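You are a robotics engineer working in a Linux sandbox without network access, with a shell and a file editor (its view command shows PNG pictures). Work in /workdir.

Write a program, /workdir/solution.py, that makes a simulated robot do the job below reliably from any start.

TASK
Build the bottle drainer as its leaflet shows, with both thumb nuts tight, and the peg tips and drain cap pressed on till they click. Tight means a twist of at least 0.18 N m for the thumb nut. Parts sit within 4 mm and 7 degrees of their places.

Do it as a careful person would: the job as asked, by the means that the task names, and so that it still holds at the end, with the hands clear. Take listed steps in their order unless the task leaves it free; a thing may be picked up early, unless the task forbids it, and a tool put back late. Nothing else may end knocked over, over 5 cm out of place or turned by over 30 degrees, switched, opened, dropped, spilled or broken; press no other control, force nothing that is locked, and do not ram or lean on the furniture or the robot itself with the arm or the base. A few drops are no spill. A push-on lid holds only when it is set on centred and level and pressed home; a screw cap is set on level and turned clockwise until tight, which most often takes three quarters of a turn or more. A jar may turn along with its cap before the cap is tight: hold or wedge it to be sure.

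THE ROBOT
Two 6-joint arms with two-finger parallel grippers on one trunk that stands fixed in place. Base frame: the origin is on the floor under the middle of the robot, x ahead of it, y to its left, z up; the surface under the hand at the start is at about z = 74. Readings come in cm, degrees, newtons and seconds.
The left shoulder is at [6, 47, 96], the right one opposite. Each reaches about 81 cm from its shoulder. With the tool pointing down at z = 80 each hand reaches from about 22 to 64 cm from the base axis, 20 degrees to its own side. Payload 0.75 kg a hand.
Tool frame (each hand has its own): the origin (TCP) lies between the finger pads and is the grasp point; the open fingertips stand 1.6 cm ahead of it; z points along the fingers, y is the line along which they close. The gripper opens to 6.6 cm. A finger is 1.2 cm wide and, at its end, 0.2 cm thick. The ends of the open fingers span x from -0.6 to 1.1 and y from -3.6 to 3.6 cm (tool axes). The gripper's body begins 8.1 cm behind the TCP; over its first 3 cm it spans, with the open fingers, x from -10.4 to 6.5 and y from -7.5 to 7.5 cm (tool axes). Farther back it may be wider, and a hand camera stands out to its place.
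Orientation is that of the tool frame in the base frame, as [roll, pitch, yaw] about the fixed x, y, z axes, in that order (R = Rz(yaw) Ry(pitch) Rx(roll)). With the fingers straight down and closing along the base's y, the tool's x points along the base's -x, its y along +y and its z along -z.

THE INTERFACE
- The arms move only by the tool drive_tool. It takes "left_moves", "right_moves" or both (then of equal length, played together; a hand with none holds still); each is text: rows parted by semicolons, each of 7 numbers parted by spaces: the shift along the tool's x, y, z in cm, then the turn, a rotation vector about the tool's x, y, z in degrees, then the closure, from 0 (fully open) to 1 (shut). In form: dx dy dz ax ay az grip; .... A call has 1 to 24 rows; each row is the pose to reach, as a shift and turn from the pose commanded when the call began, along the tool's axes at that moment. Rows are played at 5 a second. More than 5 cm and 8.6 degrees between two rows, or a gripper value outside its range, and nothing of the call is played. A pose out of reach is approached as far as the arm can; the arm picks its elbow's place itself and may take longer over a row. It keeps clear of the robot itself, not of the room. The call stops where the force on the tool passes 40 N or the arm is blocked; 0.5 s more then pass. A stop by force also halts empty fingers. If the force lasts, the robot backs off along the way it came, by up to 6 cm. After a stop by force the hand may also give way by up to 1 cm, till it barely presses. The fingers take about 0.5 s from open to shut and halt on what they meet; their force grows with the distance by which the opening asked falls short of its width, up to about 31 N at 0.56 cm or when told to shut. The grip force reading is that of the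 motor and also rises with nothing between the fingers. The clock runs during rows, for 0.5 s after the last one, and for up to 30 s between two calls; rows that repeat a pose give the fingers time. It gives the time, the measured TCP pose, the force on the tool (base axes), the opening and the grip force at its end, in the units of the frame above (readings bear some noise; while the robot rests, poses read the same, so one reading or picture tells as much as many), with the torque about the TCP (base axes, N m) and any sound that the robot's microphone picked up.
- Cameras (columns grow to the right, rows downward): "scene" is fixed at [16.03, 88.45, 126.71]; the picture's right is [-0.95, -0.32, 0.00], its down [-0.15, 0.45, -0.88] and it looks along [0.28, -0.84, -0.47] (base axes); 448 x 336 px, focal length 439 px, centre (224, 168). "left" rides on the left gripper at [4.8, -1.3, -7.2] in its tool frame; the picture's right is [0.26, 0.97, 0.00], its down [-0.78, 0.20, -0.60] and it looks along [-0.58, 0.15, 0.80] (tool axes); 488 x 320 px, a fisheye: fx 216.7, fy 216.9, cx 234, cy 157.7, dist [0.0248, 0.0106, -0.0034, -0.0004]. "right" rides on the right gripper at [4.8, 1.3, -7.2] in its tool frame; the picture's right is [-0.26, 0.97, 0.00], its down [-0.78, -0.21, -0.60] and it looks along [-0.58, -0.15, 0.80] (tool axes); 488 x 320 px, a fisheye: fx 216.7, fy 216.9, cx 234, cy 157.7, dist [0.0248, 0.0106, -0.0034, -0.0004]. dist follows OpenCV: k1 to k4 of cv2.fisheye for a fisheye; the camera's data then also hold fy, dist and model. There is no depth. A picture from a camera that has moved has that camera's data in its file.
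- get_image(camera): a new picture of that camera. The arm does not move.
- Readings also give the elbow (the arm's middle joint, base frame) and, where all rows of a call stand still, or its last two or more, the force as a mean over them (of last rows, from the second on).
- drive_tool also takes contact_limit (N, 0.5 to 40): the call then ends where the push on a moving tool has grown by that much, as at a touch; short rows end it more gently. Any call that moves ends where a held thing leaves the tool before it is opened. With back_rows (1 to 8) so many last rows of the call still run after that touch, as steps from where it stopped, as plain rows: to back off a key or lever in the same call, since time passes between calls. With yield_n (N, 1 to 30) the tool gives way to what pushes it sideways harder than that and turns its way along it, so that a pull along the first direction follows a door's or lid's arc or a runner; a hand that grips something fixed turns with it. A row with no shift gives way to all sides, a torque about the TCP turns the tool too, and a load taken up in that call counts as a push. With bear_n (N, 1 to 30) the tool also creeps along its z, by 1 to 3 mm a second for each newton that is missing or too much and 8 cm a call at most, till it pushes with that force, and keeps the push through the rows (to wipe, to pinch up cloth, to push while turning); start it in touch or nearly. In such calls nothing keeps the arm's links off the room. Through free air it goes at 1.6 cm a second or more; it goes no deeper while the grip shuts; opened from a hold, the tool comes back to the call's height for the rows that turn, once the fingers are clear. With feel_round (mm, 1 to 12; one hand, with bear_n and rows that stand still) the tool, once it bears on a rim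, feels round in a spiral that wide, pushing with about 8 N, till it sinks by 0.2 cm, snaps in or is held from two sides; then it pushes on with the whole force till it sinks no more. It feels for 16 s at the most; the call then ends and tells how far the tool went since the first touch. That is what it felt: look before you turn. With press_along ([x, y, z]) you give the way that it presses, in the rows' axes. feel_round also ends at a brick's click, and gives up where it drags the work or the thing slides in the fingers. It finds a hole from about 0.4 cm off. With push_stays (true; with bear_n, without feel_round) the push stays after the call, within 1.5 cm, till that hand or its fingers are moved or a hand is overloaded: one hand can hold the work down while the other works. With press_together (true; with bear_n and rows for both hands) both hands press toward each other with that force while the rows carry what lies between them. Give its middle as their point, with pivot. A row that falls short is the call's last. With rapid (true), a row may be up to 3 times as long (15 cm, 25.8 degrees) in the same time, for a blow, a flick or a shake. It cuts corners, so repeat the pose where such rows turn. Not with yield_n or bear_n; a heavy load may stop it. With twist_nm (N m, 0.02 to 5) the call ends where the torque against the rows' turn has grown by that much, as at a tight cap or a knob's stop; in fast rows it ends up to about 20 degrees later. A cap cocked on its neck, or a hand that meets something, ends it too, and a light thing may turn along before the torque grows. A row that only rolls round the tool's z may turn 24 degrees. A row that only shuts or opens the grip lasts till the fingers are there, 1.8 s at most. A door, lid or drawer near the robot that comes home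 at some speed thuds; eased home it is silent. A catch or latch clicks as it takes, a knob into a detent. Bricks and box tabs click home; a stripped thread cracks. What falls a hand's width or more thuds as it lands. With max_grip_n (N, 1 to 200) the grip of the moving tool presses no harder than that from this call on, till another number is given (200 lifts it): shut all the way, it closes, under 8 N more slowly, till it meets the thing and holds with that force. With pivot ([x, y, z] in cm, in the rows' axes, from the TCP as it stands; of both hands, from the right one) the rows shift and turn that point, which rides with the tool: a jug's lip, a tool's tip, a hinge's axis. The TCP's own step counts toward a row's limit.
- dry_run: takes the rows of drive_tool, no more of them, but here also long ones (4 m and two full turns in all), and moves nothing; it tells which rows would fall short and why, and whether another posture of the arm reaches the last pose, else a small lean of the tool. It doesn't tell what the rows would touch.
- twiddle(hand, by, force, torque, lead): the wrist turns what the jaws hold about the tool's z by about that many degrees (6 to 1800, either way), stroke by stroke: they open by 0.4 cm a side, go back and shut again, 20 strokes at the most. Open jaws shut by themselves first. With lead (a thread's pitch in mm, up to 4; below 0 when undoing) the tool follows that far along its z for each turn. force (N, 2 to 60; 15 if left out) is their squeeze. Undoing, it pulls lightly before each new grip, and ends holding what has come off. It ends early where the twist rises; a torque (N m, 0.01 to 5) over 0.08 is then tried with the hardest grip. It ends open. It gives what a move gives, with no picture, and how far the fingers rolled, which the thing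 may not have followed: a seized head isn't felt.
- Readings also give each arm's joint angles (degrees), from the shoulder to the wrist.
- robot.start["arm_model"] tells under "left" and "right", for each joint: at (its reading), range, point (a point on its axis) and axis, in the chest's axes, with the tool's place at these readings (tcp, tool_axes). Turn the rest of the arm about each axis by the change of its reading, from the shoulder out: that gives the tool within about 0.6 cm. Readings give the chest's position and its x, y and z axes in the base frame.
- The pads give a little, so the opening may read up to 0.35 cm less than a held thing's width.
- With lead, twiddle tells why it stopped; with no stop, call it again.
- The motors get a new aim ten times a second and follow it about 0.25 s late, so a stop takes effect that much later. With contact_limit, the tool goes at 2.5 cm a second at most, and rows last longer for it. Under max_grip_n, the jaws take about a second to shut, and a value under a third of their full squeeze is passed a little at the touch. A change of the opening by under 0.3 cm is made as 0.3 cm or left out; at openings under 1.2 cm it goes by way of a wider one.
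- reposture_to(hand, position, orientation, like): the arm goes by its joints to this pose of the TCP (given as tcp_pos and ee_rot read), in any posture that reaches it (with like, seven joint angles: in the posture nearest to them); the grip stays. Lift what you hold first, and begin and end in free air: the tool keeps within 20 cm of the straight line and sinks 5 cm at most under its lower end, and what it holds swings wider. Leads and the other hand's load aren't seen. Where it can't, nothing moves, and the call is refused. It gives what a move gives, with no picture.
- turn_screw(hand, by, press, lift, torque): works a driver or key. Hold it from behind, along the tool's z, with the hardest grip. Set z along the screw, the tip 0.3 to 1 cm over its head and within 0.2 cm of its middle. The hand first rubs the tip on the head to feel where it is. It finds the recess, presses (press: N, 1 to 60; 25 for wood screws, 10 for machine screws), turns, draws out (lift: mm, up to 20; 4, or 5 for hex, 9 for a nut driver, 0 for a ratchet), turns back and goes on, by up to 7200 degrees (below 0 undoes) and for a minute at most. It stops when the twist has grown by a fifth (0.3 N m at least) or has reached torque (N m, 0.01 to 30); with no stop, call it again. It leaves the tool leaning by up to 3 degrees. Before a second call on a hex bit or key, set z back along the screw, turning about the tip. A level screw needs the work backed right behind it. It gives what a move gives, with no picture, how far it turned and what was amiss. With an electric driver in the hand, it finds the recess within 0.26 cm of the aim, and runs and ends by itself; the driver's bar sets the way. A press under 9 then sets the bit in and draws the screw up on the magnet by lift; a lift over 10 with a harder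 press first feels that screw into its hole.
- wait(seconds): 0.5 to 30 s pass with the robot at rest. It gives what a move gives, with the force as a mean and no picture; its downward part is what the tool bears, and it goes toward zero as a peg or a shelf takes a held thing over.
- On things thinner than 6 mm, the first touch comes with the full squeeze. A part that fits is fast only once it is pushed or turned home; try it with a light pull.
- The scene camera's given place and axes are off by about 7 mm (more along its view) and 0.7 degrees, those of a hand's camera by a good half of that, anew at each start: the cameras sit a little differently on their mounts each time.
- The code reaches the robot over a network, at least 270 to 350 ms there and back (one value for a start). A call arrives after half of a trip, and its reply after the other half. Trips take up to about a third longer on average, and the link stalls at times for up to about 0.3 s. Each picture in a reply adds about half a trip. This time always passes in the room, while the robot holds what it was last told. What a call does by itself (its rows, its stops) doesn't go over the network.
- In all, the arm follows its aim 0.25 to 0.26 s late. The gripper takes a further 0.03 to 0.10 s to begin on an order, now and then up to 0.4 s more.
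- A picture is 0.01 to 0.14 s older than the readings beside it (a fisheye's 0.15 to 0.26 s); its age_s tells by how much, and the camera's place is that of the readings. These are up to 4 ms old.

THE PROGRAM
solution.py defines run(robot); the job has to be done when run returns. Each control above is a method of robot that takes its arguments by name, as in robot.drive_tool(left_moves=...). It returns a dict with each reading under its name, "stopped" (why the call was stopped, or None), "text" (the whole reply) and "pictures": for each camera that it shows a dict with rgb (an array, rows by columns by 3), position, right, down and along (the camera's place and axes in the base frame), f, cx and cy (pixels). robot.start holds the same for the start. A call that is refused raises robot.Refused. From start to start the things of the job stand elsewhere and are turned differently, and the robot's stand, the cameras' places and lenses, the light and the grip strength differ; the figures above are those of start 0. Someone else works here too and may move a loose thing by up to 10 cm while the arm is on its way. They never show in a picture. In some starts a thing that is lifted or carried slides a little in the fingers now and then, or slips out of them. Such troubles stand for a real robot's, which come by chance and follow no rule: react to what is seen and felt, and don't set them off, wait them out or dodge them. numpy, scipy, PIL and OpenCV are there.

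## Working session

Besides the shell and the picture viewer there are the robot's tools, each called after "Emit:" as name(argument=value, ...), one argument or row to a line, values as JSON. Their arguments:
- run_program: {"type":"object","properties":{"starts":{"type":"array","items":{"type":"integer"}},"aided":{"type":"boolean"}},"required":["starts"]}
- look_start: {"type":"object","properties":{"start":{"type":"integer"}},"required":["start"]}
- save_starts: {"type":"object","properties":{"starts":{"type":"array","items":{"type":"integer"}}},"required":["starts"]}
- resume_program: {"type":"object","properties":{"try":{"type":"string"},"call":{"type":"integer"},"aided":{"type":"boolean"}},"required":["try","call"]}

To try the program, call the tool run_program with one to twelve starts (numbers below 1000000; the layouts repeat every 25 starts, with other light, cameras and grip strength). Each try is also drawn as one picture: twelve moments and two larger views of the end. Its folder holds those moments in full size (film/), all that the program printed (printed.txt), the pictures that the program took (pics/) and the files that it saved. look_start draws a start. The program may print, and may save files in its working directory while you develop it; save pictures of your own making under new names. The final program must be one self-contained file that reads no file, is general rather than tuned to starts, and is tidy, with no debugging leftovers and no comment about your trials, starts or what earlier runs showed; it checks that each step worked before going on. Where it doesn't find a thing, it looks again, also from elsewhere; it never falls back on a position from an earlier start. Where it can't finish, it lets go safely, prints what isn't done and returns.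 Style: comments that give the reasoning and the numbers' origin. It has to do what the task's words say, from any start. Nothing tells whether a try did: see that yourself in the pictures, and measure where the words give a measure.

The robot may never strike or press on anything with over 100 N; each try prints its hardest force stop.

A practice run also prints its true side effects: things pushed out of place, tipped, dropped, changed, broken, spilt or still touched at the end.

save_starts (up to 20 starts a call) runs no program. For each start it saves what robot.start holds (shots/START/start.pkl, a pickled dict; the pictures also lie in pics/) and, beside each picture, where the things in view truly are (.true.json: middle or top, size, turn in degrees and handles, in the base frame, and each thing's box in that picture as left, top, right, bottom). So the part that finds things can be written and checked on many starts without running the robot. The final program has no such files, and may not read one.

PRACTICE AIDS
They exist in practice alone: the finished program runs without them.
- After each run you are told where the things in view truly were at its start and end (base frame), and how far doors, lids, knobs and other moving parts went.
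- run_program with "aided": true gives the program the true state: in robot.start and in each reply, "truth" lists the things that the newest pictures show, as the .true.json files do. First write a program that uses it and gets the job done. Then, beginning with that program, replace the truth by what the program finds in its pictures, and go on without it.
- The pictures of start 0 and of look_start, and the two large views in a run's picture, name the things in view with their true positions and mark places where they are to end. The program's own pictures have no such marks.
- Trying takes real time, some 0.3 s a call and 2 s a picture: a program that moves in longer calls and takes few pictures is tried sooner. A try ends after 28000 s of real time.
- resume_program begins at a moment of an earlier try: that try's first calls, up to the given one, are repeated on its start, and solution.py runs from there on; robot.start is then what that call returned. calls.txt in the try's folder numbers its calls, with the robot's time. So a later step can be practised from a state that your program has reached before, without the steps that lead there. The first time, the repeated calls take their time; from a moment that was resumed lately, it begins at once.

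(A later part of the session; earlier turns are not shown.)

```bash
cd /workdir && cat src/a_geom.py src/b_arm.py
```

```text
from collections import namedtuple
from functools import lru_cache, partial
from itertools import product

import cv2
import numpy as np
from scipy import ndimage
from scipy.spatial.transform import Rotation

TABLE = 74.0  # from the robot's description; the calibration makes this plane the table
EX, EY, EZ = np.eye(3)
inv = np.linalg.inv


class Failed(Exception):
    """A step did not work; the caller may try it another way."""


# ---------------------------------------------------------------- geometry
# Lengths are in cm, angles in degrees. A pose is a 4 x 4 matrix; most helpers also take stacks of them.

def norm(v):
    return np.sqrt(np.einsum('...i,...i', v, v))


def unit(v):
    return v / (norm(v)[..., None] + 1e-12)


def wrap(angle, period=360):
    return (angle + period / 2) % period - period / 2


def heading(v):
    return np.degrees(np.arctan2(v[..., 1], v[..., 0]))


def between(a, b):
    return np.degrees(np.arccos(np.clip((unit(a) * unit(b)).sum(-1), -1, 1)))


def shift(*v):
    """The pose that only shifts, by one vector or by its three components."""
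    v = np.asarray(v[0], float) if len(v) == 1 else np.stack(np.broadcast_arrays(*v), -1)
    T = np.tile(np.eye(4), v.shape[:-1] + (1, 1))
    T[..., :3, 3] = v
    return T


def turn(axis, angle):
    """The pose that only turns, about 'x', 'y' or 'z'."""
    i, j = {'x': (1, 2), 'y': (2, 0), 'z': (0, 1)}[axis]
    c, s = np.cos(np.radians(angle)), np.sin(np.radians(angle))
    T = np.tile(np.eye(4), np.shape(angle) + (1, 1))
    T[..., i, i], T[..., i, j], T[..., j, i], T[..., j, j] = c, -s, s, c
    return T


def pose(v):
    """The pose for six numbers: a shift and a rotation vector."""
    v = np.asarray(v, float)
    T = shift(v[..., :3])
    T[..., :3, :3] = Rotation.from_rotvec(np.radians(v[..., 3:]).reshape(-1, 3)).as_matrix().reshape(
        v.shape[:-1] + (3, 3))
    return T


def six(T):
    """The six numbers of a pose."""
    w = Rotation.from_matrix(T[..., :3, :3].reshape(-1, 3, 3)).as_rotvec(degrees=True)
    return np.concatenate([T[..., :3, 3], w.reshape(T.shape[:-2] + (3,))], -1)


def apply(T, points):
    """Points (n x 3) carried by a pose, or by each pose of a stack."""
    points = np.asarray(points, float)
    if points.ndim == 1:
        return T[..., :3, :3] @ points + T[..., :3, 3]
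    return points @ np.swapaxes(T[..., :3, :3], -1, -2) + T[..., None, :3, 3]


def flat(x, y, yaw=0, height=0):
    """An upright pose on or over the table."""
    return shift(x, y, TABLE + height) @ turn('z', yaw)


def attitude(tilt, azimuth, roll):
    """The tool leaning from straight down towards an azimuth; without roll its camera is on the near side."""
    return turn('z', azimuth) @ turn('y', 180 - tilt) @ turn('z', roll)


def grid(*axes):
    """All combinations of the given values, one array for each axis."""
    return [a.ravel() for a in np.meshgrid(*axes, indexing='ij')]
# ---------------------------------------------------------------- the arms
# Link lengths and joint ranges are those of robot.start["arm_model"], the ranges less a margin. The elbow
# keeps away from the stretched arm (11 degrees) and the wrist from the straight one, where it would spin.
UPPER_ARM, FOREARM, HAND_LENGTH = np.array([5.955, 0, 30.0]), 30.0, 19.97
JOINT_LOW, JOINT_HIGH = np.array([-100, -60, 33, -168, 11, -170]), np.array([100, 69, 150, 168, 122, 170])
OPENING = 6.6
# A joint at rest is off its command by a sag, per unit of load(), and by its friction against the way it
# last went; beyond the motor the link bends a little more. All three were measured on these arms (degrees).
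SAG = np.array([0, 1.3, 0.42, 0.3, 0.3, 0])
FRICTION = np.array([0.14, 1.08, 0.38, 0.1, 0.22, 0.2])
FLEX = np.array([0, 0.1, 0.45, 0.2, 0, 0])
STIFFNESS = np.array([370, 370, 370, 300, 300, 100])  # N cm for each degree off the command, from pushes on the table
LEVERS = np.array([1.1, 1.1, 0.7, 0.4, 0.45, 0.25])  # about the cm that a degree of each joint moves the hand


def span(a, b):
    return norm((a - b) * LEVERS)


def spaced(path, rows):
    """One set of angles for each row along a path, given how many rows each of its stretches should take."""
    rows = np.r_[0, np.cumsum(rows + 1e-6)]
    at = np.linspace(0, rows[-1], int(rows[-1]) + 2)[1:]
    return np.stack([np.interp(at, rows, angles) for angles in path.T], -1)


def links(q):
    """Elbow, wrist and tool poses from the shoulder, for joint angles q."""
    q = np.moveaxis(np.asarray(q, float), -1, 0)
    elbow = turn('z', q[0]) @ turn('y', q[1]) @ shift(UPPER_ARM)
    wrist = elbow @ turn('y', q[2]) @ shift(FOREARM * EZ) @ turn('z', q[3])
    return elbow, wrist, wrist @ turn('y', q[4]) @ turn('z', q[5]) @ shift(HAND_LENGTH * EZ)


def joints(T):
    """Joint angles (elbow up, wrist bent forward) for a tool pose from the shoulder; stretched if too far."""
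    w = T[..., :3, 3] - HAND_LENGTH * T[..., :3, 2]
    upper, crook = norm(UPPER_ARM), np.arctan2(UPPER_ARM[0], UPPER_ARM[2])
    bend = np.arccos(np.clip((norm(w) ** 2 - upper ** 2 - FOREARM ** 2) / (2 * upper * FOREARM), -1, 0.975))
    lift = (np.arctan2(norm(w[..., :2]), w[..., 2])
            - np.arctan2(FOREARM * np.sin(bend), upper + FOREARM * np.cos(bend)))
    W = turn('y', -np.degrees(lift + bend)) @ turn('z', -heading(w)) @ T
    return np.degrees(np.stack([
        np.arctan2(w[..., 1], w[..., 0]), lift - crook, bend + crook, np.arctan2(W[..., 1, 2], W[..., 0, 2]),
        np.arccos(np.clip(W[..., 2, 2], -1, 1)), np.arctan2(W[..., 2, 1], -W[..., 2, 0])], -1))


def load(q):
    """The share of its greatest weight torque that each joint bears, with the mass at the links' middles."""
    elbow, wrist, tool = links(q)
    e, w = elbow[..., :3, 3], wrist[..., :3, 3]
    hand = 8 * tool[..., :3, 2]

    def torque(lever, axis):
        return (np.cross(lever, -EZ) * axis).sum(-1)

    none = np.zeros(e.shape[:-1])
    return np.stack([none, torque(0.87 * e + 1.35 * w + hand, elbow[..., :3, 1]) / 80,
                     torque(1.35 * (w - e) + hand, elbow[..., :3, 1]) / 40,
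                     torque(hand, wrist[..., :3, 2]) / 8, torque(hand, wrist[..., :3, 1]) / 8, none], -1)


@lru_cache
def hand(sign, width):
    """The hand's shape and the balls that fill it, as the other hand's camera shows it; the body has 0.6 cm to spare."""
    fingers = [block(half, (outer - inner) / 2, low, high, shift(0, side * (width + inner + outer) / 2, 0))
               for side in (-1, 1)
               for low, high, half, inner, outer in ((0.6, 1.7, 0.9, 0, 0.55), (-0.7, 0.6, 1.3, 0, 1.2),
                                                     (-2.5, -0.7, 1.9, 0.1, 1.9), (-5, -2.5, 2.8, 0.3, 2.7),
                                                     (-8, -5, 3.1, 0.4, 3.1))]
    solid = Solid(fingers + [block(2.7, 8.6, -11.4, -7.4), block(2.6, 1.6, -10, -6.8, shift(5.1, -1.3 * sign, 0)),
                             block(5.5, 3.5, -15, -9.5, shift(-7.3, 0, 0)), rod(4, -24, -10)])
    return solid, solid.balls(0.25)


class Arm:
    """One arm. Joint angles are the motors'; tool() and solve() turn them into true poses and back."""

    def __init__(self, robot, side):
        self.robot, self.side = robot, side
        self.sign = s = 1 if side == 'left' else -1
        self.shoulder = np.array([6, 47 * s, 96.0])
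        self.signs = np.array([-s, 1, 1, -s, 1, -s])  # the left arm reads three joints the other way round
        # The camera's mount as described; errors are six joint offsets, then the mount's and the shoulder's.
        self.mount = shift(4.8, -1.3 * s, -7.2)
        self.mount[:3, :3] = Rotation.from_matrix(
            [[0.256 * s, -0.776, -0.577], [0.967, 0.206 * s, 0.153 * s], [0, -0.597, 0.802]]).as_matrix()
        self.errors = np.zeros(18)
        self.gains = np.ones(3)  # the camera's white balance
        self.closure = 0.0
        self.clicks = 0
        self.held = self.grasp = self.leg = None  # the thing in the hand, its pose there, and the plan it was taken by
        self.read(robot.start)
        self.aim = None  # the commanded angles; unknown at the start and after a stop
        self.goal = self.q  # the angles that the command is meant to bring about
        self.way = np.zeros(6)

    def read(self, reply):
        self.reply = reply
        T = shift(np.array(reply[self.side + '_tcp_pos']) - self.shoulder)
        T[:3, :3] = Rotation.from_euler('xyz', reply[self.side + '_ee_rot'], degrees=True).as_matrix()
        self.q = joints(T)  # finer than the joint readings, which are rounded to 0.1 degrees
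        self.clicks += any(sound in line for line in reply.get('text', '').split('\n') if line.startswith('heard')
                           for sound in ('snap', 'click'))
        self.width = reply[self.side + '_width']

    def tool(self, q=None, errors=None):
        q = self.q if q is None else q
        e = self.errors if errors is None else errors
        return shift(self.shoulder) @ pose(e[..., 12:]) @ links(q + e[..., :6] + FLEX * load(q))[2]

    def eye(self, errors=None):
        """The camera's pose in the tool frame."""
        return self.mount @ pose((self.errors if errors is None else errors)[..., 6:12])

    def solve(self, T):
        q = joints(inv(shift(self.shoulder) @ pose(self.errors[12:])) @ T) - self.errors[:6]
        return q - FLEX * load(q)

    def slack(self, q):
        """How far the nearest joint is from the end of its range; below zero the pose is out of reach.

        So is a pose with the hand, as the motors read it, within 1.3 cm of the trunk: the robot does not go there.
        """
        balls = hand(self.sign, OPENING)[1]
        balls = balls[balls[:, 3] > 1.5]
        gap = TRUNK.distance(apply(links(q)[2], balls[:, :3]) + self.shoulder, 4.0, balls[:, 3]).min(-1)
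        return np.minimum(np.minimum(q - JOINT_LOW, JOINT_HIGH - q).min(-1), 20 * (gap - 1.3))

    def balls(self, q, width, kind=None, grasp=None):
        """Centres and radii of balls over hand, forearm and a held part, for a stack of angles."""
        elbow, wrist, tool = shift(self.shoulder) @ pose(self.errors[12:]) @ links(q + self.errors[:6] + FLEX * load(q))
        own = hand(self.sign, round(min(width, OPENING), 1))[1]
        centres = [apply(tool, own[:, :3]), np.linspace(elbow[:, :3, 3], wrist[:, :3, 3], 7, axis=1)]
        radii = [own[:, 3], np.full(7, 5.0)]
        if kind is not None:
            centres.append(apply(tool @ grasp, kind.balls[:, :3]))
            radii.append(kind.balls[:, 3])
        return np.concatenate(centres, 1), np.concatenate(radii)

    def pieces(self, q=None):
        """Hand and forearm as pieces of a solid."""
        q = self.q if q is None else q
        _, wrist, tool = links(q + self.errors[:6])
        T = self.tool(q)
        return (hand(self.sign, round(self.width, 1))[0].at(T) + [rod(4.5, -FOREARM - 4, 3, T @ inv(tool) @ wrist)])

    def reposture(self, q):
        """Command angles outright, which makes the command known again."""
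        T = links(q)[2]
        self.read(self.robot.reposture_to(
            hand=self.side, position=(T[:3, 3] + self.shoulder).tolist(),
            orientation=Rotation.from_matrix(T[:3, :3]).as_euler('xyz', degrees=True).tolist(),
            like=np.insert(q * self.signs, 2, 0).tolist()))
        self.aim = q

    def play(self, rows, **options):
        """Play rows of six numbers; tells whether they ran to their end."""
        text = '; '.join(' '.join('%.4f' % x for x in [*row, self.closure]) for row in rows)
        self.read(self.robot.drive_tool(**{self.side + '_moves': text}, **options))
        short = self.reply['stopped'] or 'out of reach' in self.reply['text']
        if short:
            self.aim, self.goal = None, self.q
        return not short

    def send(self, aims, **options):
        """Play commanded angles as rows, with rows put in between where a step is too long for one."""
        if self.aim is None:
            self.reposture(self.q - SAG * load(self.q))
        rows = [self.aim]
        for aim in aims:
            T = links(np.linspace(rows[-1], aim, 9))[2]
            step = six(inv(T[:-1]) @ T[1:]) * 8
            count = int(max(norm(step[:, :3]).max() / 4.8, norm(step[:, 3:]).max() / 8.3)) + 1
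            rows += list(np.linspace(rows[-1], aim, count + 1)[1:])
        for part in np.array_split(rows[1:], (len(rows) - 2) // 24 + 1):
            if not self.play(six(inv(links(self.aim)[2]) @ links(part)[2]), **options):
                return False
            self.aim = part[-1]
        return True

    def lead(self, path):
        """The commands that make the joints follow a path: ahead of it by their sag and friction."""
        aims = []
        for q, sag in zip(path, SAG * load(np.array(path))):
            # A joint's lead swings over within 0.1 degrees of travel, so that a resting joint is left alone.
            self.way = np.clip(self.way + (q - self.goal) / 0.05, -1, 1)
            aims.append(q - sag + FRICTION * self.way)
            self.goal = q
        return aims

    def follow(self, path, rest=0):
        """Move along joint angles and rest for some rows."""
        if not self.send(self.lead(list(path) + [path[-1]] * rest)):
            raise Failed('the %s arm was stopped: %s' % (self.side, self.reply['stopped'] or 'out of reach'))

    def glide(self, path, rest=0):
        """Follow joint angles at an even, low speed of the joints: a hurried arm strays by a cm and more."""
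        path = np.array([self.goal, *path])
        self.follow(spaced(path, span(path[1:], path[:-1]) / 2.05), rest)

    def line(self, goal, step, start=None):
        """Joint angles along the straight line to a tool pose, step cm (or four times as many degrees) apart."""
        start = self.tool(self.goal) if start is None else start
        whole = six(inv(start) @ goal)
        count = int(max(norm(whole[:3]), norm(whole[3:]) / 4) / step) + 1
        return self.solve(start @ pose(np.linspace(0, 1, count + 1)[1:, None] * whole))

    def slide(self, goal, step=1.0, rest=0):
        self.follow(self.line(goal, step), rest)

    def creep(self, goal, step, point=(0, 0, 0)):
        """Slide on in free air, allowing for how far a point of the tool is now off where it should be."""
        miss = apply(self.tool(self.goal), point) - apply(self.tool(), point)
        self.slide(shift(np.clip(miss * (0.6, 0.6, 1), -0.5, 0.5)) @ goal, step, rest=1)  # sideways, part of it is jitter

    def jaws(self, width, rows=2):
        """Open or shut the fingers where the hand stands, or with no rows as it next moves."""
        self.closure = float(np.clip(1 - width / OPENING, 0, 1))
        if rows:
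            self.play(np.zeros((rows, 6)))

    def grip(self, kind, width):
        """Shut the fingers on a thing of known width; the pads make it read about 0.1 cm less."""
        self.jaws(0)
        if abs(self.width - width + 0.1) > 0.3:
            raise Failed('the %s was not gripped' % kind.name)

    def strain(self, point, force):
        """The offsets of the command with which the joints put just this force on a point.

        A command that merely lay deeper would push sideways as hard as down, since the arm is not equally
        stiff in all directions.
        """
        T = self.tool(self.q + np.eye(6) * 0.01) @ inv(self.tool())
        return (apply(T, point) - point) @ force / np.radians(0.01) / STIFFNESS

    def work(self, start, end):
        """The work (N m) of a small move between two sets of angles, against the force and torque now read."""
        a, b = links([start, end])[2]
        force, torque = (self.reply[self.side + name] for name in ('_wrist_force', '_wrist_torque'))
        return -((b - a)[:3, 3] @ force / 100 + np.radians(six(b @ inv(a))[3:]) @ torque)

    def part(self):
        """The pose of the part in the hand."""
        return self.tool() @ self.grasp
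```

```bash
cd /workdir && cat src/e_parts.py src/g_scene.py src/d_shapes.py
```

```text
# ---------------------------------------------------------------- the parts
# Each part's frame lies in the middle of its foot, z up as it is fitted. Sizes were measured in close pictures.

class Kind:
    """A kind of thing: its colour, its shape, and the turn about z after which it looks the same (0: any)."""

    def __init__(self, name, colour, period, pieces):
        self.name, self.colour, self.period, self.solid = name, colour, period, Solid(pieces)
        self.balls = self.solid.balls(0.5)
        self.height = (self.solid.frames[:, 2, 3] + (abs(self.solid.frames[:, 2, :3]) * self.solid.halves).sum(1)).max()


ALONG_X = turn('y', 90)
BASE = Kind('base', None, 360, [block(16, 10, 0, FLOOR)]
            + [rod(outer - 0.04, 0, top, shift(*xy, 0)) for places, top, outer, _ in (HOOP_SOCKETS, PEG_SOCKETS, SPOUT)
               for xy in places]
            + [block(1.1, 1.1, 0, POST_SOCKETS[1], shift(*xy, 0)) for xy in POST_SOCKETS[0]]
            + [block(0.18, outer[1 - k % 2], 0, top, shift(*places[0], 0) @ turn('z', 90 * k)
                     @ shift(outer[k % 2] - 0.22, 0, 0)) for places, top, outer, _ in (SEAT, RIM) for k in range(4)])
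CAP = Kind('drain cap', 'red', 0, [rod(1.2, 0, 1.62), rod(1.08, 1.62, 1.8)])
POST = Kind('square post', 'metal', 90, [block(0.6, 0.6, 0, 15), rod(0.3, 15, 17)])
BAR = Kind('cross bar', 'green', 180, [block(12, 0.7, 0, 1)] + [rod(1.1, 0, 1, shift(x, 0, 0)) for x in (-12, 12)])
NUT = Kind('thumb nut', 'dark', 0, [rod(1.4, 0.45, 1.45), rod(0.8, 0, 0.45), rod(0.31, 1.45, 1.46)])
BOX = Kind('cutlery box', 'blue', 180, [block(2.6, 3.6, 0, 0.3)]
           + [block(0.15, 3.6, 0, 7.2, shift(x, 0, 0)) for x in (-2.45, 2.45)]
           + [block(2.6, 0.15, 0, 7.2, shift(0, y, 0)) for y in (-3.45, 3.45)])
DIVIDER = Kind('divider', 'orange', 180, [block(0.2, 3.2, 0, 8.2), block(0.2, 2.4, 8.2, 9)])
HOOP = Kind('saucer hoop', 'metal', 180, [rod(0.6, -1.5, 1.5, shift(0, 0, 8.5) @ ALONG_X),
                                          rod(0.3, -2.3, 2.3, shift(0, 0, 8.5) @ ALONG_X)]
            + [rod(0.3, 0, 7.0, shift(x, 0, 0)) for x in (-3.75, 3.75)]
            + [rod(0.3, -0.45, 0.45, shift(side * 2.25, 0, 7.0) @ turn('y', side * bend) @ shift(0, 0, 1.5) @ ALONG_X)
               for side in (-1, 1) for bend in (15, 45, 75)])
PEG = Kind('bottle peg', 'green', 0, [rod(0.6, 0, 11.5), rod(0.4, 11.5, 12.9)])
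TIP = Kind('peg tip', 'yellow', 0, [rod(0.95, 0, 1.87), rod(0.72, 1.87, 2.2)])
MAT = Kind('mat', 'mat', 180, [block(19, 37, -0.1, 0)])
RACK = Kind('rack', 'wood', 180, [block(5.5, 8.4, 0, 2.4)])
STAND = Kind('stand', 'wood', 180, [block(2.7, 3.2, 0, 2.4)])
TRUNK = Solid([block(15.2, 60, 0, 93)])
# ---------------------------------------------------------------- the scene

class Thing:
    """A thing on the table; place is its pose on the base once it is fitted, origin where it was last taken from."""

    def __init__(self, kind, T, holder=None):
        self.kind, self.pose, self.origin, self.holder, self.place = kind, T, T, holder, None
        self.turned = 0  # how far a nut has been turned on its stud

    def middle(self):
        return apply(self.pose, self.kind.height / 2 * EZ)

    def play(self):
        """How far it may be off its known pose: shifted on the table, or leaning in its holder."""
        return np.array((0.15, 0.15, 0.03, 1.5, 1, 1) if self.holder else (0.3, 0.3, 0.03, 0, 0, 3))


# For each kind that lies about loose: how many the leaflet lists, and the height at which it is looked for.
LOOSE = {BOX: (1, 6), DIVIDER: (1, 6), BAR: (1, 0.8), CAP: (1, 1.3), TIP: (4, 1.3), NUT: (2, 1.4)}
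COUNTS = {PEG: 4, POST: 2, HOOP: 4, **{kind: count for kind, (count, _) in LOOSE.items()}}
FLAT_SIZES, SEATED_SIZES = np.array([0.4, 0.4, 0.03, 0, 0, 5]), np.array([0.1, 0.1, 0.4, 2, 2, 1])


def sure(kind):
    """The share of an outline that must be met. Chance gives up to 0.25, or 0.35 where no colour tells."""
    return {'metal': 0.45, 'dark': 0.35, 'wood': 0.15}.get(kind.colour, 0.27)


def nearest(pictures, point, count):
    """The pictures that show a point from nearest."""
    showing = [p for p in pictures if sample(p.free, p.pixels(point)) > 0.99]
    return sorted(showing, key=lambda p: norm(p.camera[:3, 3] - point))[:count]


def has_hole(T, pictures):
    """Whether a nut's black hole shows: in log brightness it lies 0.3 or more under all the top, a shadow 0.02."""
    top, ring = apply(T, NUT.height * EZ), turn('z', np.arange(0, 360, 30))[:, :3, 0]
    levels = [sample(p.brightness(0.5), p.pixels(top + np.array([0.9 * ring, 0.15 * ring]))) for p in nearest(pictures, top, 6)]
    return np.median([rim.min() - hole.min() for rim, hole in levels] or [0]) > 0.13


class Scene:
    """What stands where. The kit lies on a mat; whatever is beside or behind the mat is kept clear of as a whole."""

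    def __init__(self):
        self.base, self.mat, self.leaflet = Thing(BASE, None), None, None
        self.things, self.missing = [self.base], []

    def of(self, kind):
        return [thing for thing in self.things if thing.kind is kind]

    def built(self):
        return [self.base] + [thing for thing in self.things if thing.place is not None]

    def pieces(self, but=()):
        return [piece for thing in self.things if thing not in but and thing.pose is not None
                for piece in thing.kind.solid.at(thing.pose)]

    def room(self):
        """The table, the robot's trunk, and the space kept for other people's things."""
        pieces = [block(200, 200, 0, TABLE)] + TRUNK.pieces
        if self.mat is None:  # until the survey is done, all is taken to be as tall as the posts
            return pieces + [block(200, 200, 0, TABLE + 19)]
        depth, width, _ = MAT.solid.halves[0]
        return pieces + [block(40, 30, 0, 10.5, self.mat @ shift(0, side * (width + 37), 0)) for side in (-1, 1)] + [
            block(20, 30, 0, 24, self.mat @ shift(depth + 11, -width - 36.5, 0)),  # the next kit's tap, far right
            block(20, 30, 0, 34, self.mat @ shift(depth + 25, -width - 29, 0)),  # and its leaflet
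            block(40, 30, 0, 20, self.mat @ shift(0, -width - 53, 0)),
            block(10, 100, 0, 60, self.mat @ shift(depth + 30, 0, 0)),
            block(10, 21.7, 0, 36, self.leaflet @ turn('y', 15) @ shift(10, 0, 0))]  # our leaflet leans back

    def move_base(self, T):
        self.base.pose = T
        for thing in self.things:
            if thing.place is not None:
                thing.pose = T @ thing.place

    def mount(self, thing, place):
        thing.place, thing.pose, thing.holder, thing.turned = place, self.base.pose @ place, None, 0

    def fitted(self, kind, place):
        """The parts of a kind that are fitted at a place, over it or under it."""
        return [thing for thing in self.of(kind) if thing.place is not None and norm((thing.place - place)[:2, 3]) < 1]

    def is_free(self, kind, T):
        """Whether a thing at T would stand on or just by the mat, and not inside another."""
        middle = apply(T, min(kind.height / 2, 6) * EZ)
        in_base = (abs(apply(inv(self.base.pose), middle)[:2]) < RIM[2]).all()
        return ((abs(middle - self.mat[:3, 3])[:2] < MAT.solid.halves[0, :2] + (0 if kind is RACK else (11, 6))).all()
                and not in_base and Solid(self.pieces()).distance(middle) > 0.7
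                and Solid(self.room()[1:]).distance(middle) > -0.5)

    def fits(self, kind, guesses, pictures, sizes):
        """Poses of a kind that the pictures bear out near the guesses, best first."""
        cover = Solid(self.pieces())

        def fit(T):
            return fit_thing(kind, T, nearest(pictures, apply(T, 0.7 * kind.height * EZ), 6), sizes, cover=cover, lenience=0)

        fits = sorted(map(fit, guesses), key=lambda fit: -fit[1])
        if kind in (RACK, BOX) and fits and fits[0][1] < 0.55:  # a rectangle also fits crosswise, with one corner right
            step = np.ptp(kind.solid.halves[0, :2])
            fits += map(fit, fits[0][0] @ shift(*grid((-step, step), (-step, step)), 0) @ turn('z', 90))
        return [T for T, share, _ in sorted(fits, key=lambda fit: -fit[1])
                if share > sure(kind) and (kind is not NUT or has_hole(T, pictures))]

    def gather(self, kind, guesses, pictures, sizes, holder=None):
        """Take the best fits of a kind into the scene, until there are as many as the leaflet lists."""
        for T in self.fits(kind, guesses, pictures, sizes):
            if self.lacks(kind) and self.is_free(kind, T):
                self.things.append(Thing(kind, T, holder))

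    def lacks(self, kind):
        return len(self.of(kind)) < COUNTS[kind]

    def review(self, pictures, near):
        """Bring the loose things round a point up to date, and forget those that the pictures do not bear out."""
        for thing in list(self.things):
            if thing.kind in COUNTS and thing.place is None and thing.pose is not None and norm((thing.middle() - near)[:2]) < 14:
                self.things.remove(thing)
                self.missing.append(thing)
        for thing in list(self.missing):
            seats = [self.base.pose @ place for place in HANDLING[thing.kind].places if not self.fitted(thing.kind, place)]
            for T in (self.fits(thing.kind, [thing.pose], pictures, thing.play())
                      or self.fits(thing.kind, seats, pictures, SEATED_SIZES)):  # it may have slipped into its seat
                if self.lacks(thing.kind) and all(t.pose is None or norm((t.pose - T)[:3, 3]) > 1.5 for t in self.of(thing.kind)):
                    thing.pose = T
                    self.missing.remove(thing)
                    self.things.append(thing)

    def survey(self, pictures):
        """Find in the pictures whatever is not yet known."""
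        if self.mat is None:
            view = PlanView(pictures, self.base.pose[:2, 3] - (6, 0), (34, 54), 0)
            self.mat = view.matches('mat', MAT.solid, [0], 1)[0][1]
            self.find_leaflet(pictures)
        views = lru_cache(lambda height: PlanView(pictures, self.mat[:2, 3] + (3, 0), MAT.solid.halves[0, :2] + (9, 8), height))

        def guesses(kind, height, count, solid=None):
            yaws = np.arange(0, kind.period or 1, 3 if kind is BAR else 6)
            found = views(height).matches(kind.colour, solid or kind.solid, yaws, 60)
            return [T for _, T in found if self.is_free(kind, T)][:count]

        if self.lacks(PEG) and len(pegs := np.array([T[:3, 3] for T in guesses(PEG, 6, 4)])) == 4:
            # Pegs and posts stand in 2 x 3 holes, 6 cm apart, so their rack lies one of four ways under the pegs.
            yaws = heading(pegs[0] - pegs.mean(0)) + np.arange(45, 360, 90)
            holes = shift(*grid((-6, 0, 6), (-3, 3))[::-1], 0.4)
            self.find_rack(flat(*pegs.mean(0)[:2], yaws) @ shift(0, 3, 0), pictures,
                           {PEG: (holes[:4], (0.2, 0.2, 0.03, 1.5, 1.5, 0)),
                            POST: (holes[4:], (0.15, 0.15, 0.03, 1.2, 1.2, 2))})
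        if self.lacks(HOOP):  # the hoops stand 4.2 cm apart and lean either way
            self.find_rack(guesses(RACK, 2.3, 6), pictures,
                           {HOOP: (shift(0, 4.2 * np.arange(-1.5, 2), 0.35), (0.15, 0.2, 0.03, 7, 0.5, 1))})
        for kind, (count, height) in LOOSE.items():
            if kind is DIVIDER and self.lacks(kind):  # it leans a little in a slotted stand, half a cm over the table
                self.gather(kind, [T @ shift(0, 0, 0.5) for T in guesses(kind, height, 2)], pictures,
                            FLAT_SIZES + (0, 0, 0, 0.5, 3, 0))
                for divider in self.of(kind):
                    divider.holder = Thing(STAND, flat(*divider.pose[:2, 3], heading(divider.pose[:3, 1]) - 90))
                    self.things.append(divider.holder)
            elif self.lacks(kind):  # seen from many sides, the open box looks filled
                look = {BOX: Solid([block(2.6, 3.6, 0, 7.2)]), NUT: Solid([rod(0.3, 0, 2)])}.get(kind)
                self.gather(kind, guesses(kind, height, count + 3, look), pictures, FLAT_SIZES * (2 if kind is BOX else 1))

    def find_leaflet(self, pictures):
        """The leaflet's foot is the straight line behind the mat across which paper begins most sharply."""
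        view = PlanView(pictures, self.mat[:2, 3] + (27, 3), (9, 32), 0)
        paper, best = view.votes('paper'), 0
        middle = (view.points * paper[..., None]).sum((0, 1)) / (paper.sum() + 1e-9)
        self.leaflet = self.mat @ shift(21, 0, 0)
        for yaw in range(-16, 17):
            T = flat(*middle[:2], yaw)
            strips = np.maximum(2 * apply(inv(T), view.points)[..., 0] + 60, 0).astype(int).ravel()
            rise = np.bincount(strips, np.gradient(paper, axis=0).ravel())
            if rise.max() > best:
                best, self.leaflet = rise.max(), T @ shift(rise.argmax() / 2 - 30, 0, 0)
        # Along that line, its 42 cm lie where most paper and least else is seen.
        behind, along, _ = np.moveaxis(apply(inv(self.leaflet), view.points), -1, 0)
        strip, offsets = (abs(behind - 1.3) < 0.7) & (view.count > 0), np.arange(-10, 10, 0.25)
        scores = (abs(along[strip] - offsets[:, None]) < 21.3) @ (paper[strip] - 0.3)
        self.leaflet = self.leaflet @ shift(0, offsets[scores.argmax()], 0)

    def find_rack(self, guesses, pictures, contents):
        """Wood on wood shows badly, so a rack counts as found only with all that stands in it."""
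        known = self.things
        for T in self.fits(RACK, guesses, pictures, 2 * FLAT_SIZES):
            rack = Thing(RACK, T)
            self.things = known + [rack]
            for kind, (places, sizes) in contents.items():
                self.gather(kind, T @ places, pictures, sizes, rack)
            if not any(map(self.lacks, contents)):
                return
        self.things = known
# ---------------------------------------------------------------- shapes

def block(half_x, half_y, low, high, at=np.eye(4)):
    return at @ shift(0, 0, (low + high) / 2), (half_x, half_y, (high - low) / 2), False


def rod(radius, low, high, at=np.eye(4)):
    return at @ shift(0, 0, (low + high) / 2), (radius, radius, (high - low) / 2), True


class Solid:
    """A union of blocks and rods, each given by its pose, its half sizes and whether it is round."""

    def __init__(self, pieces):
        self.pieces = list(pieces)
        self.frames, self.halves, self.round = map(np.array, zip(*self.pieces))
        self.back = inv(self.frames)

    def at(self, T):
        """The pieces, moved to a pose."""
        return [(T @ frame, half, is_round) for frame, half, is_round in self.pieces]

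    def balls(self, least):
        """Balls (x, y, z, radius) that fill the pieces, none with a radius under least."""
        balls = []
        for frame, half in zip(self.frames, self.halves):
            radius = max(half.min(), least)
            spans = [np.linspace(-h, h, int(h / radius * 1.3 + 1.7)) if h > 0.25 * radius else [0] for h in half - radius]
            balls += [(*centre, radius) for centre in apply(frame, np.stack(grid(*spans), -1))]
        return np.array(balls)

    def distance(self, points, far=4.0, radii=0.0):
        """Distance of points or balls from the surface, below zero inside; anything beyond far is given as far."""
        shape, points = points.shape[:-1], points.reshape(-1, 3)
        nearest, radii = np.full(len(points), far), np.broadcast_to(radii, shape).ravel()
        x, y, low = points[:, 0].copy(), points[:, 1].copy(), points[:, 2] - radii
        for frame, back, half, is_round in zip(self.frames, self.back, self.halves, self.round):
            mid, reach = frame[:3, 3], abs(frame[:3, :3]) @ half + far
            near = np.flatnonzero(low < mid[2] + reach[2])
            near = near[np.maximum(abs(x[near] - mid[0]) - reach[0], abs(y[near] - mid[1]) - reach[1]) < radii[near]]
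            if len(near):
                local = abs(apply(back, points[near]))
                out = np.c_[norm(local[:, :2]), local[:, 2]] - half[1:] if is_round else local - half
                gap = norm(np.maximum(out, 0)) + np.minimum(out.max(1), 0) - radii[near]
                nearest[near] = np.minimum(nearest[near], gap)
        return nearest.reshape(shape)

    def hides(self, points, eye, margin=0.0):
        """Whether the solid, swollen by a margin, lies between each point and the eye."""
        start = apply(self.back, points)
        ray = apply(self.back, np.atleast_2d(eye)) - start + 1e-9
        half = self.halves[:, None] + margin
        middle, span = -start / ray, abs(half / ray)
        s, r = start[self.round, :, :2], ray[self.round, :, :2]
        closest = -(s * r).sum(-1) / (r * r).sum(-1)
        depth = half[self.round, :, 0] ** 2 - ((s + closest[..., None] * r) ** 2).sum(-1)
        middle[self.round, :, :2] = closest[..., None]
        span[self.round, :, :2] = (np.sign(depth) * np.sqrt(abs(depth)) / norm(r))[..., None]
        return (np.maximum((middle - span).max(-1), 0) < np.minimum((middle + span).min(-1), 1)).any(0)

    def edges(self, eye, step):
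        """Visible edge points, step apart (place, direction, way out), and which of them lie on the outline."""
        found = []
        for frame, back, half, is_round in zip(self.frames, self.back, self.halves, self.round):
            view = apply(back, eye)
            lines = []
            if is_round:
                ring = turn('z', np.linspace(0, 360, max(int(6.3 * half[0] / step), 8), endpoint=False))
                out, along = ring[:, :3, 0], ring[:, :3, 1]
                lines += [(half[0] * out + end * half[2] * EZ, along, out + end * EZ) for end in (-1, 1)]
                if norm(view[:2]) > half[0]:
                    graze = np.degrees(np.arccos(half[0] / norm(view[:2])))
                    for out in turn('z', heading(view) + np.array([-graze, graze]))[:, :3, 0]:
                        lines.append((half[0] * out + steps(half[2], step)[:, None] * EZ, EZ, out))
            else:
                for k, along in enumerate(np.eye(3)):
                    for a, b in zip(*grid((-1, 1), (-1, 1))):
                        out = np.roll([0, a, b], k)
                        lines.append((half * out + steps(half[k], step)[:, None] * along, along, out))
            edges = np.concatenate([np.stack(np.broadcast_arrays(*line), 1) for line in lines]) @ frame[:3, :3].T
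            edges[:, 0] += frame[:3, 3]
            found.append(edges)
        edges = np.concatenate(found)
        edges = edges[~self.hides(edges[:, 0] + 0.01 * edges[:, 2], eye)]
        sight = unit(edges[:, 0] - eye)
        beside = unit(np.cross(sight, edges[:, 1]))
        edges[:, 2] = beside * np.sign((beside * edges[:, 2]).sum(1))[:, None]
        beside = edges[:, 0] + 0.03 * edges[:, 2]
        return edges, ~self.hides(beside + 40 * unit(beside - eye), eye)


def steps(half, step):
    """Evenly spread places between -half and half, about step apart and clear of the ends."""
    count = max(round(2 * half / step), 2)
    return (np.arange(count) * 2 + 1 - count) * half / count


# A finger, in sections from its tip back: z, half its width, and its inner and outer face beyond the opening.
FINGER = np.array([[1.7, 0.7, 0, 0.3], [-2, 1.8, 0.2, 1.9], [-5.5, 3.1, 0.5, 2.8], [-8, 2.1, 0.6, 3.0]])


def free_pixels(picture):
    """1 where the picture shows the room, 0 on the camera's own fingers and outside the lens's circle."""
    free = cv2.circle(np.zeros(picture.rgb.shape[:2], np.uint8), picture.centre.astype(int), 245, 1, -1)
    for side in (-1, 1):
        corners = [(x, side * (picture.width / 2 + y), z) for z, half, *faces in FINGER
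                   for x in (-half, half) for y in faces]
        outline = cv2.convexHull(np.int32(picture.project(apply(inv(picture.arm.eye()), corners))))
        cv2.fillConvexPoly(free, outline, 0)
    return cv2.erode(free, np.ones((7, 7)), borderValue=0).astype(np.float32)
```

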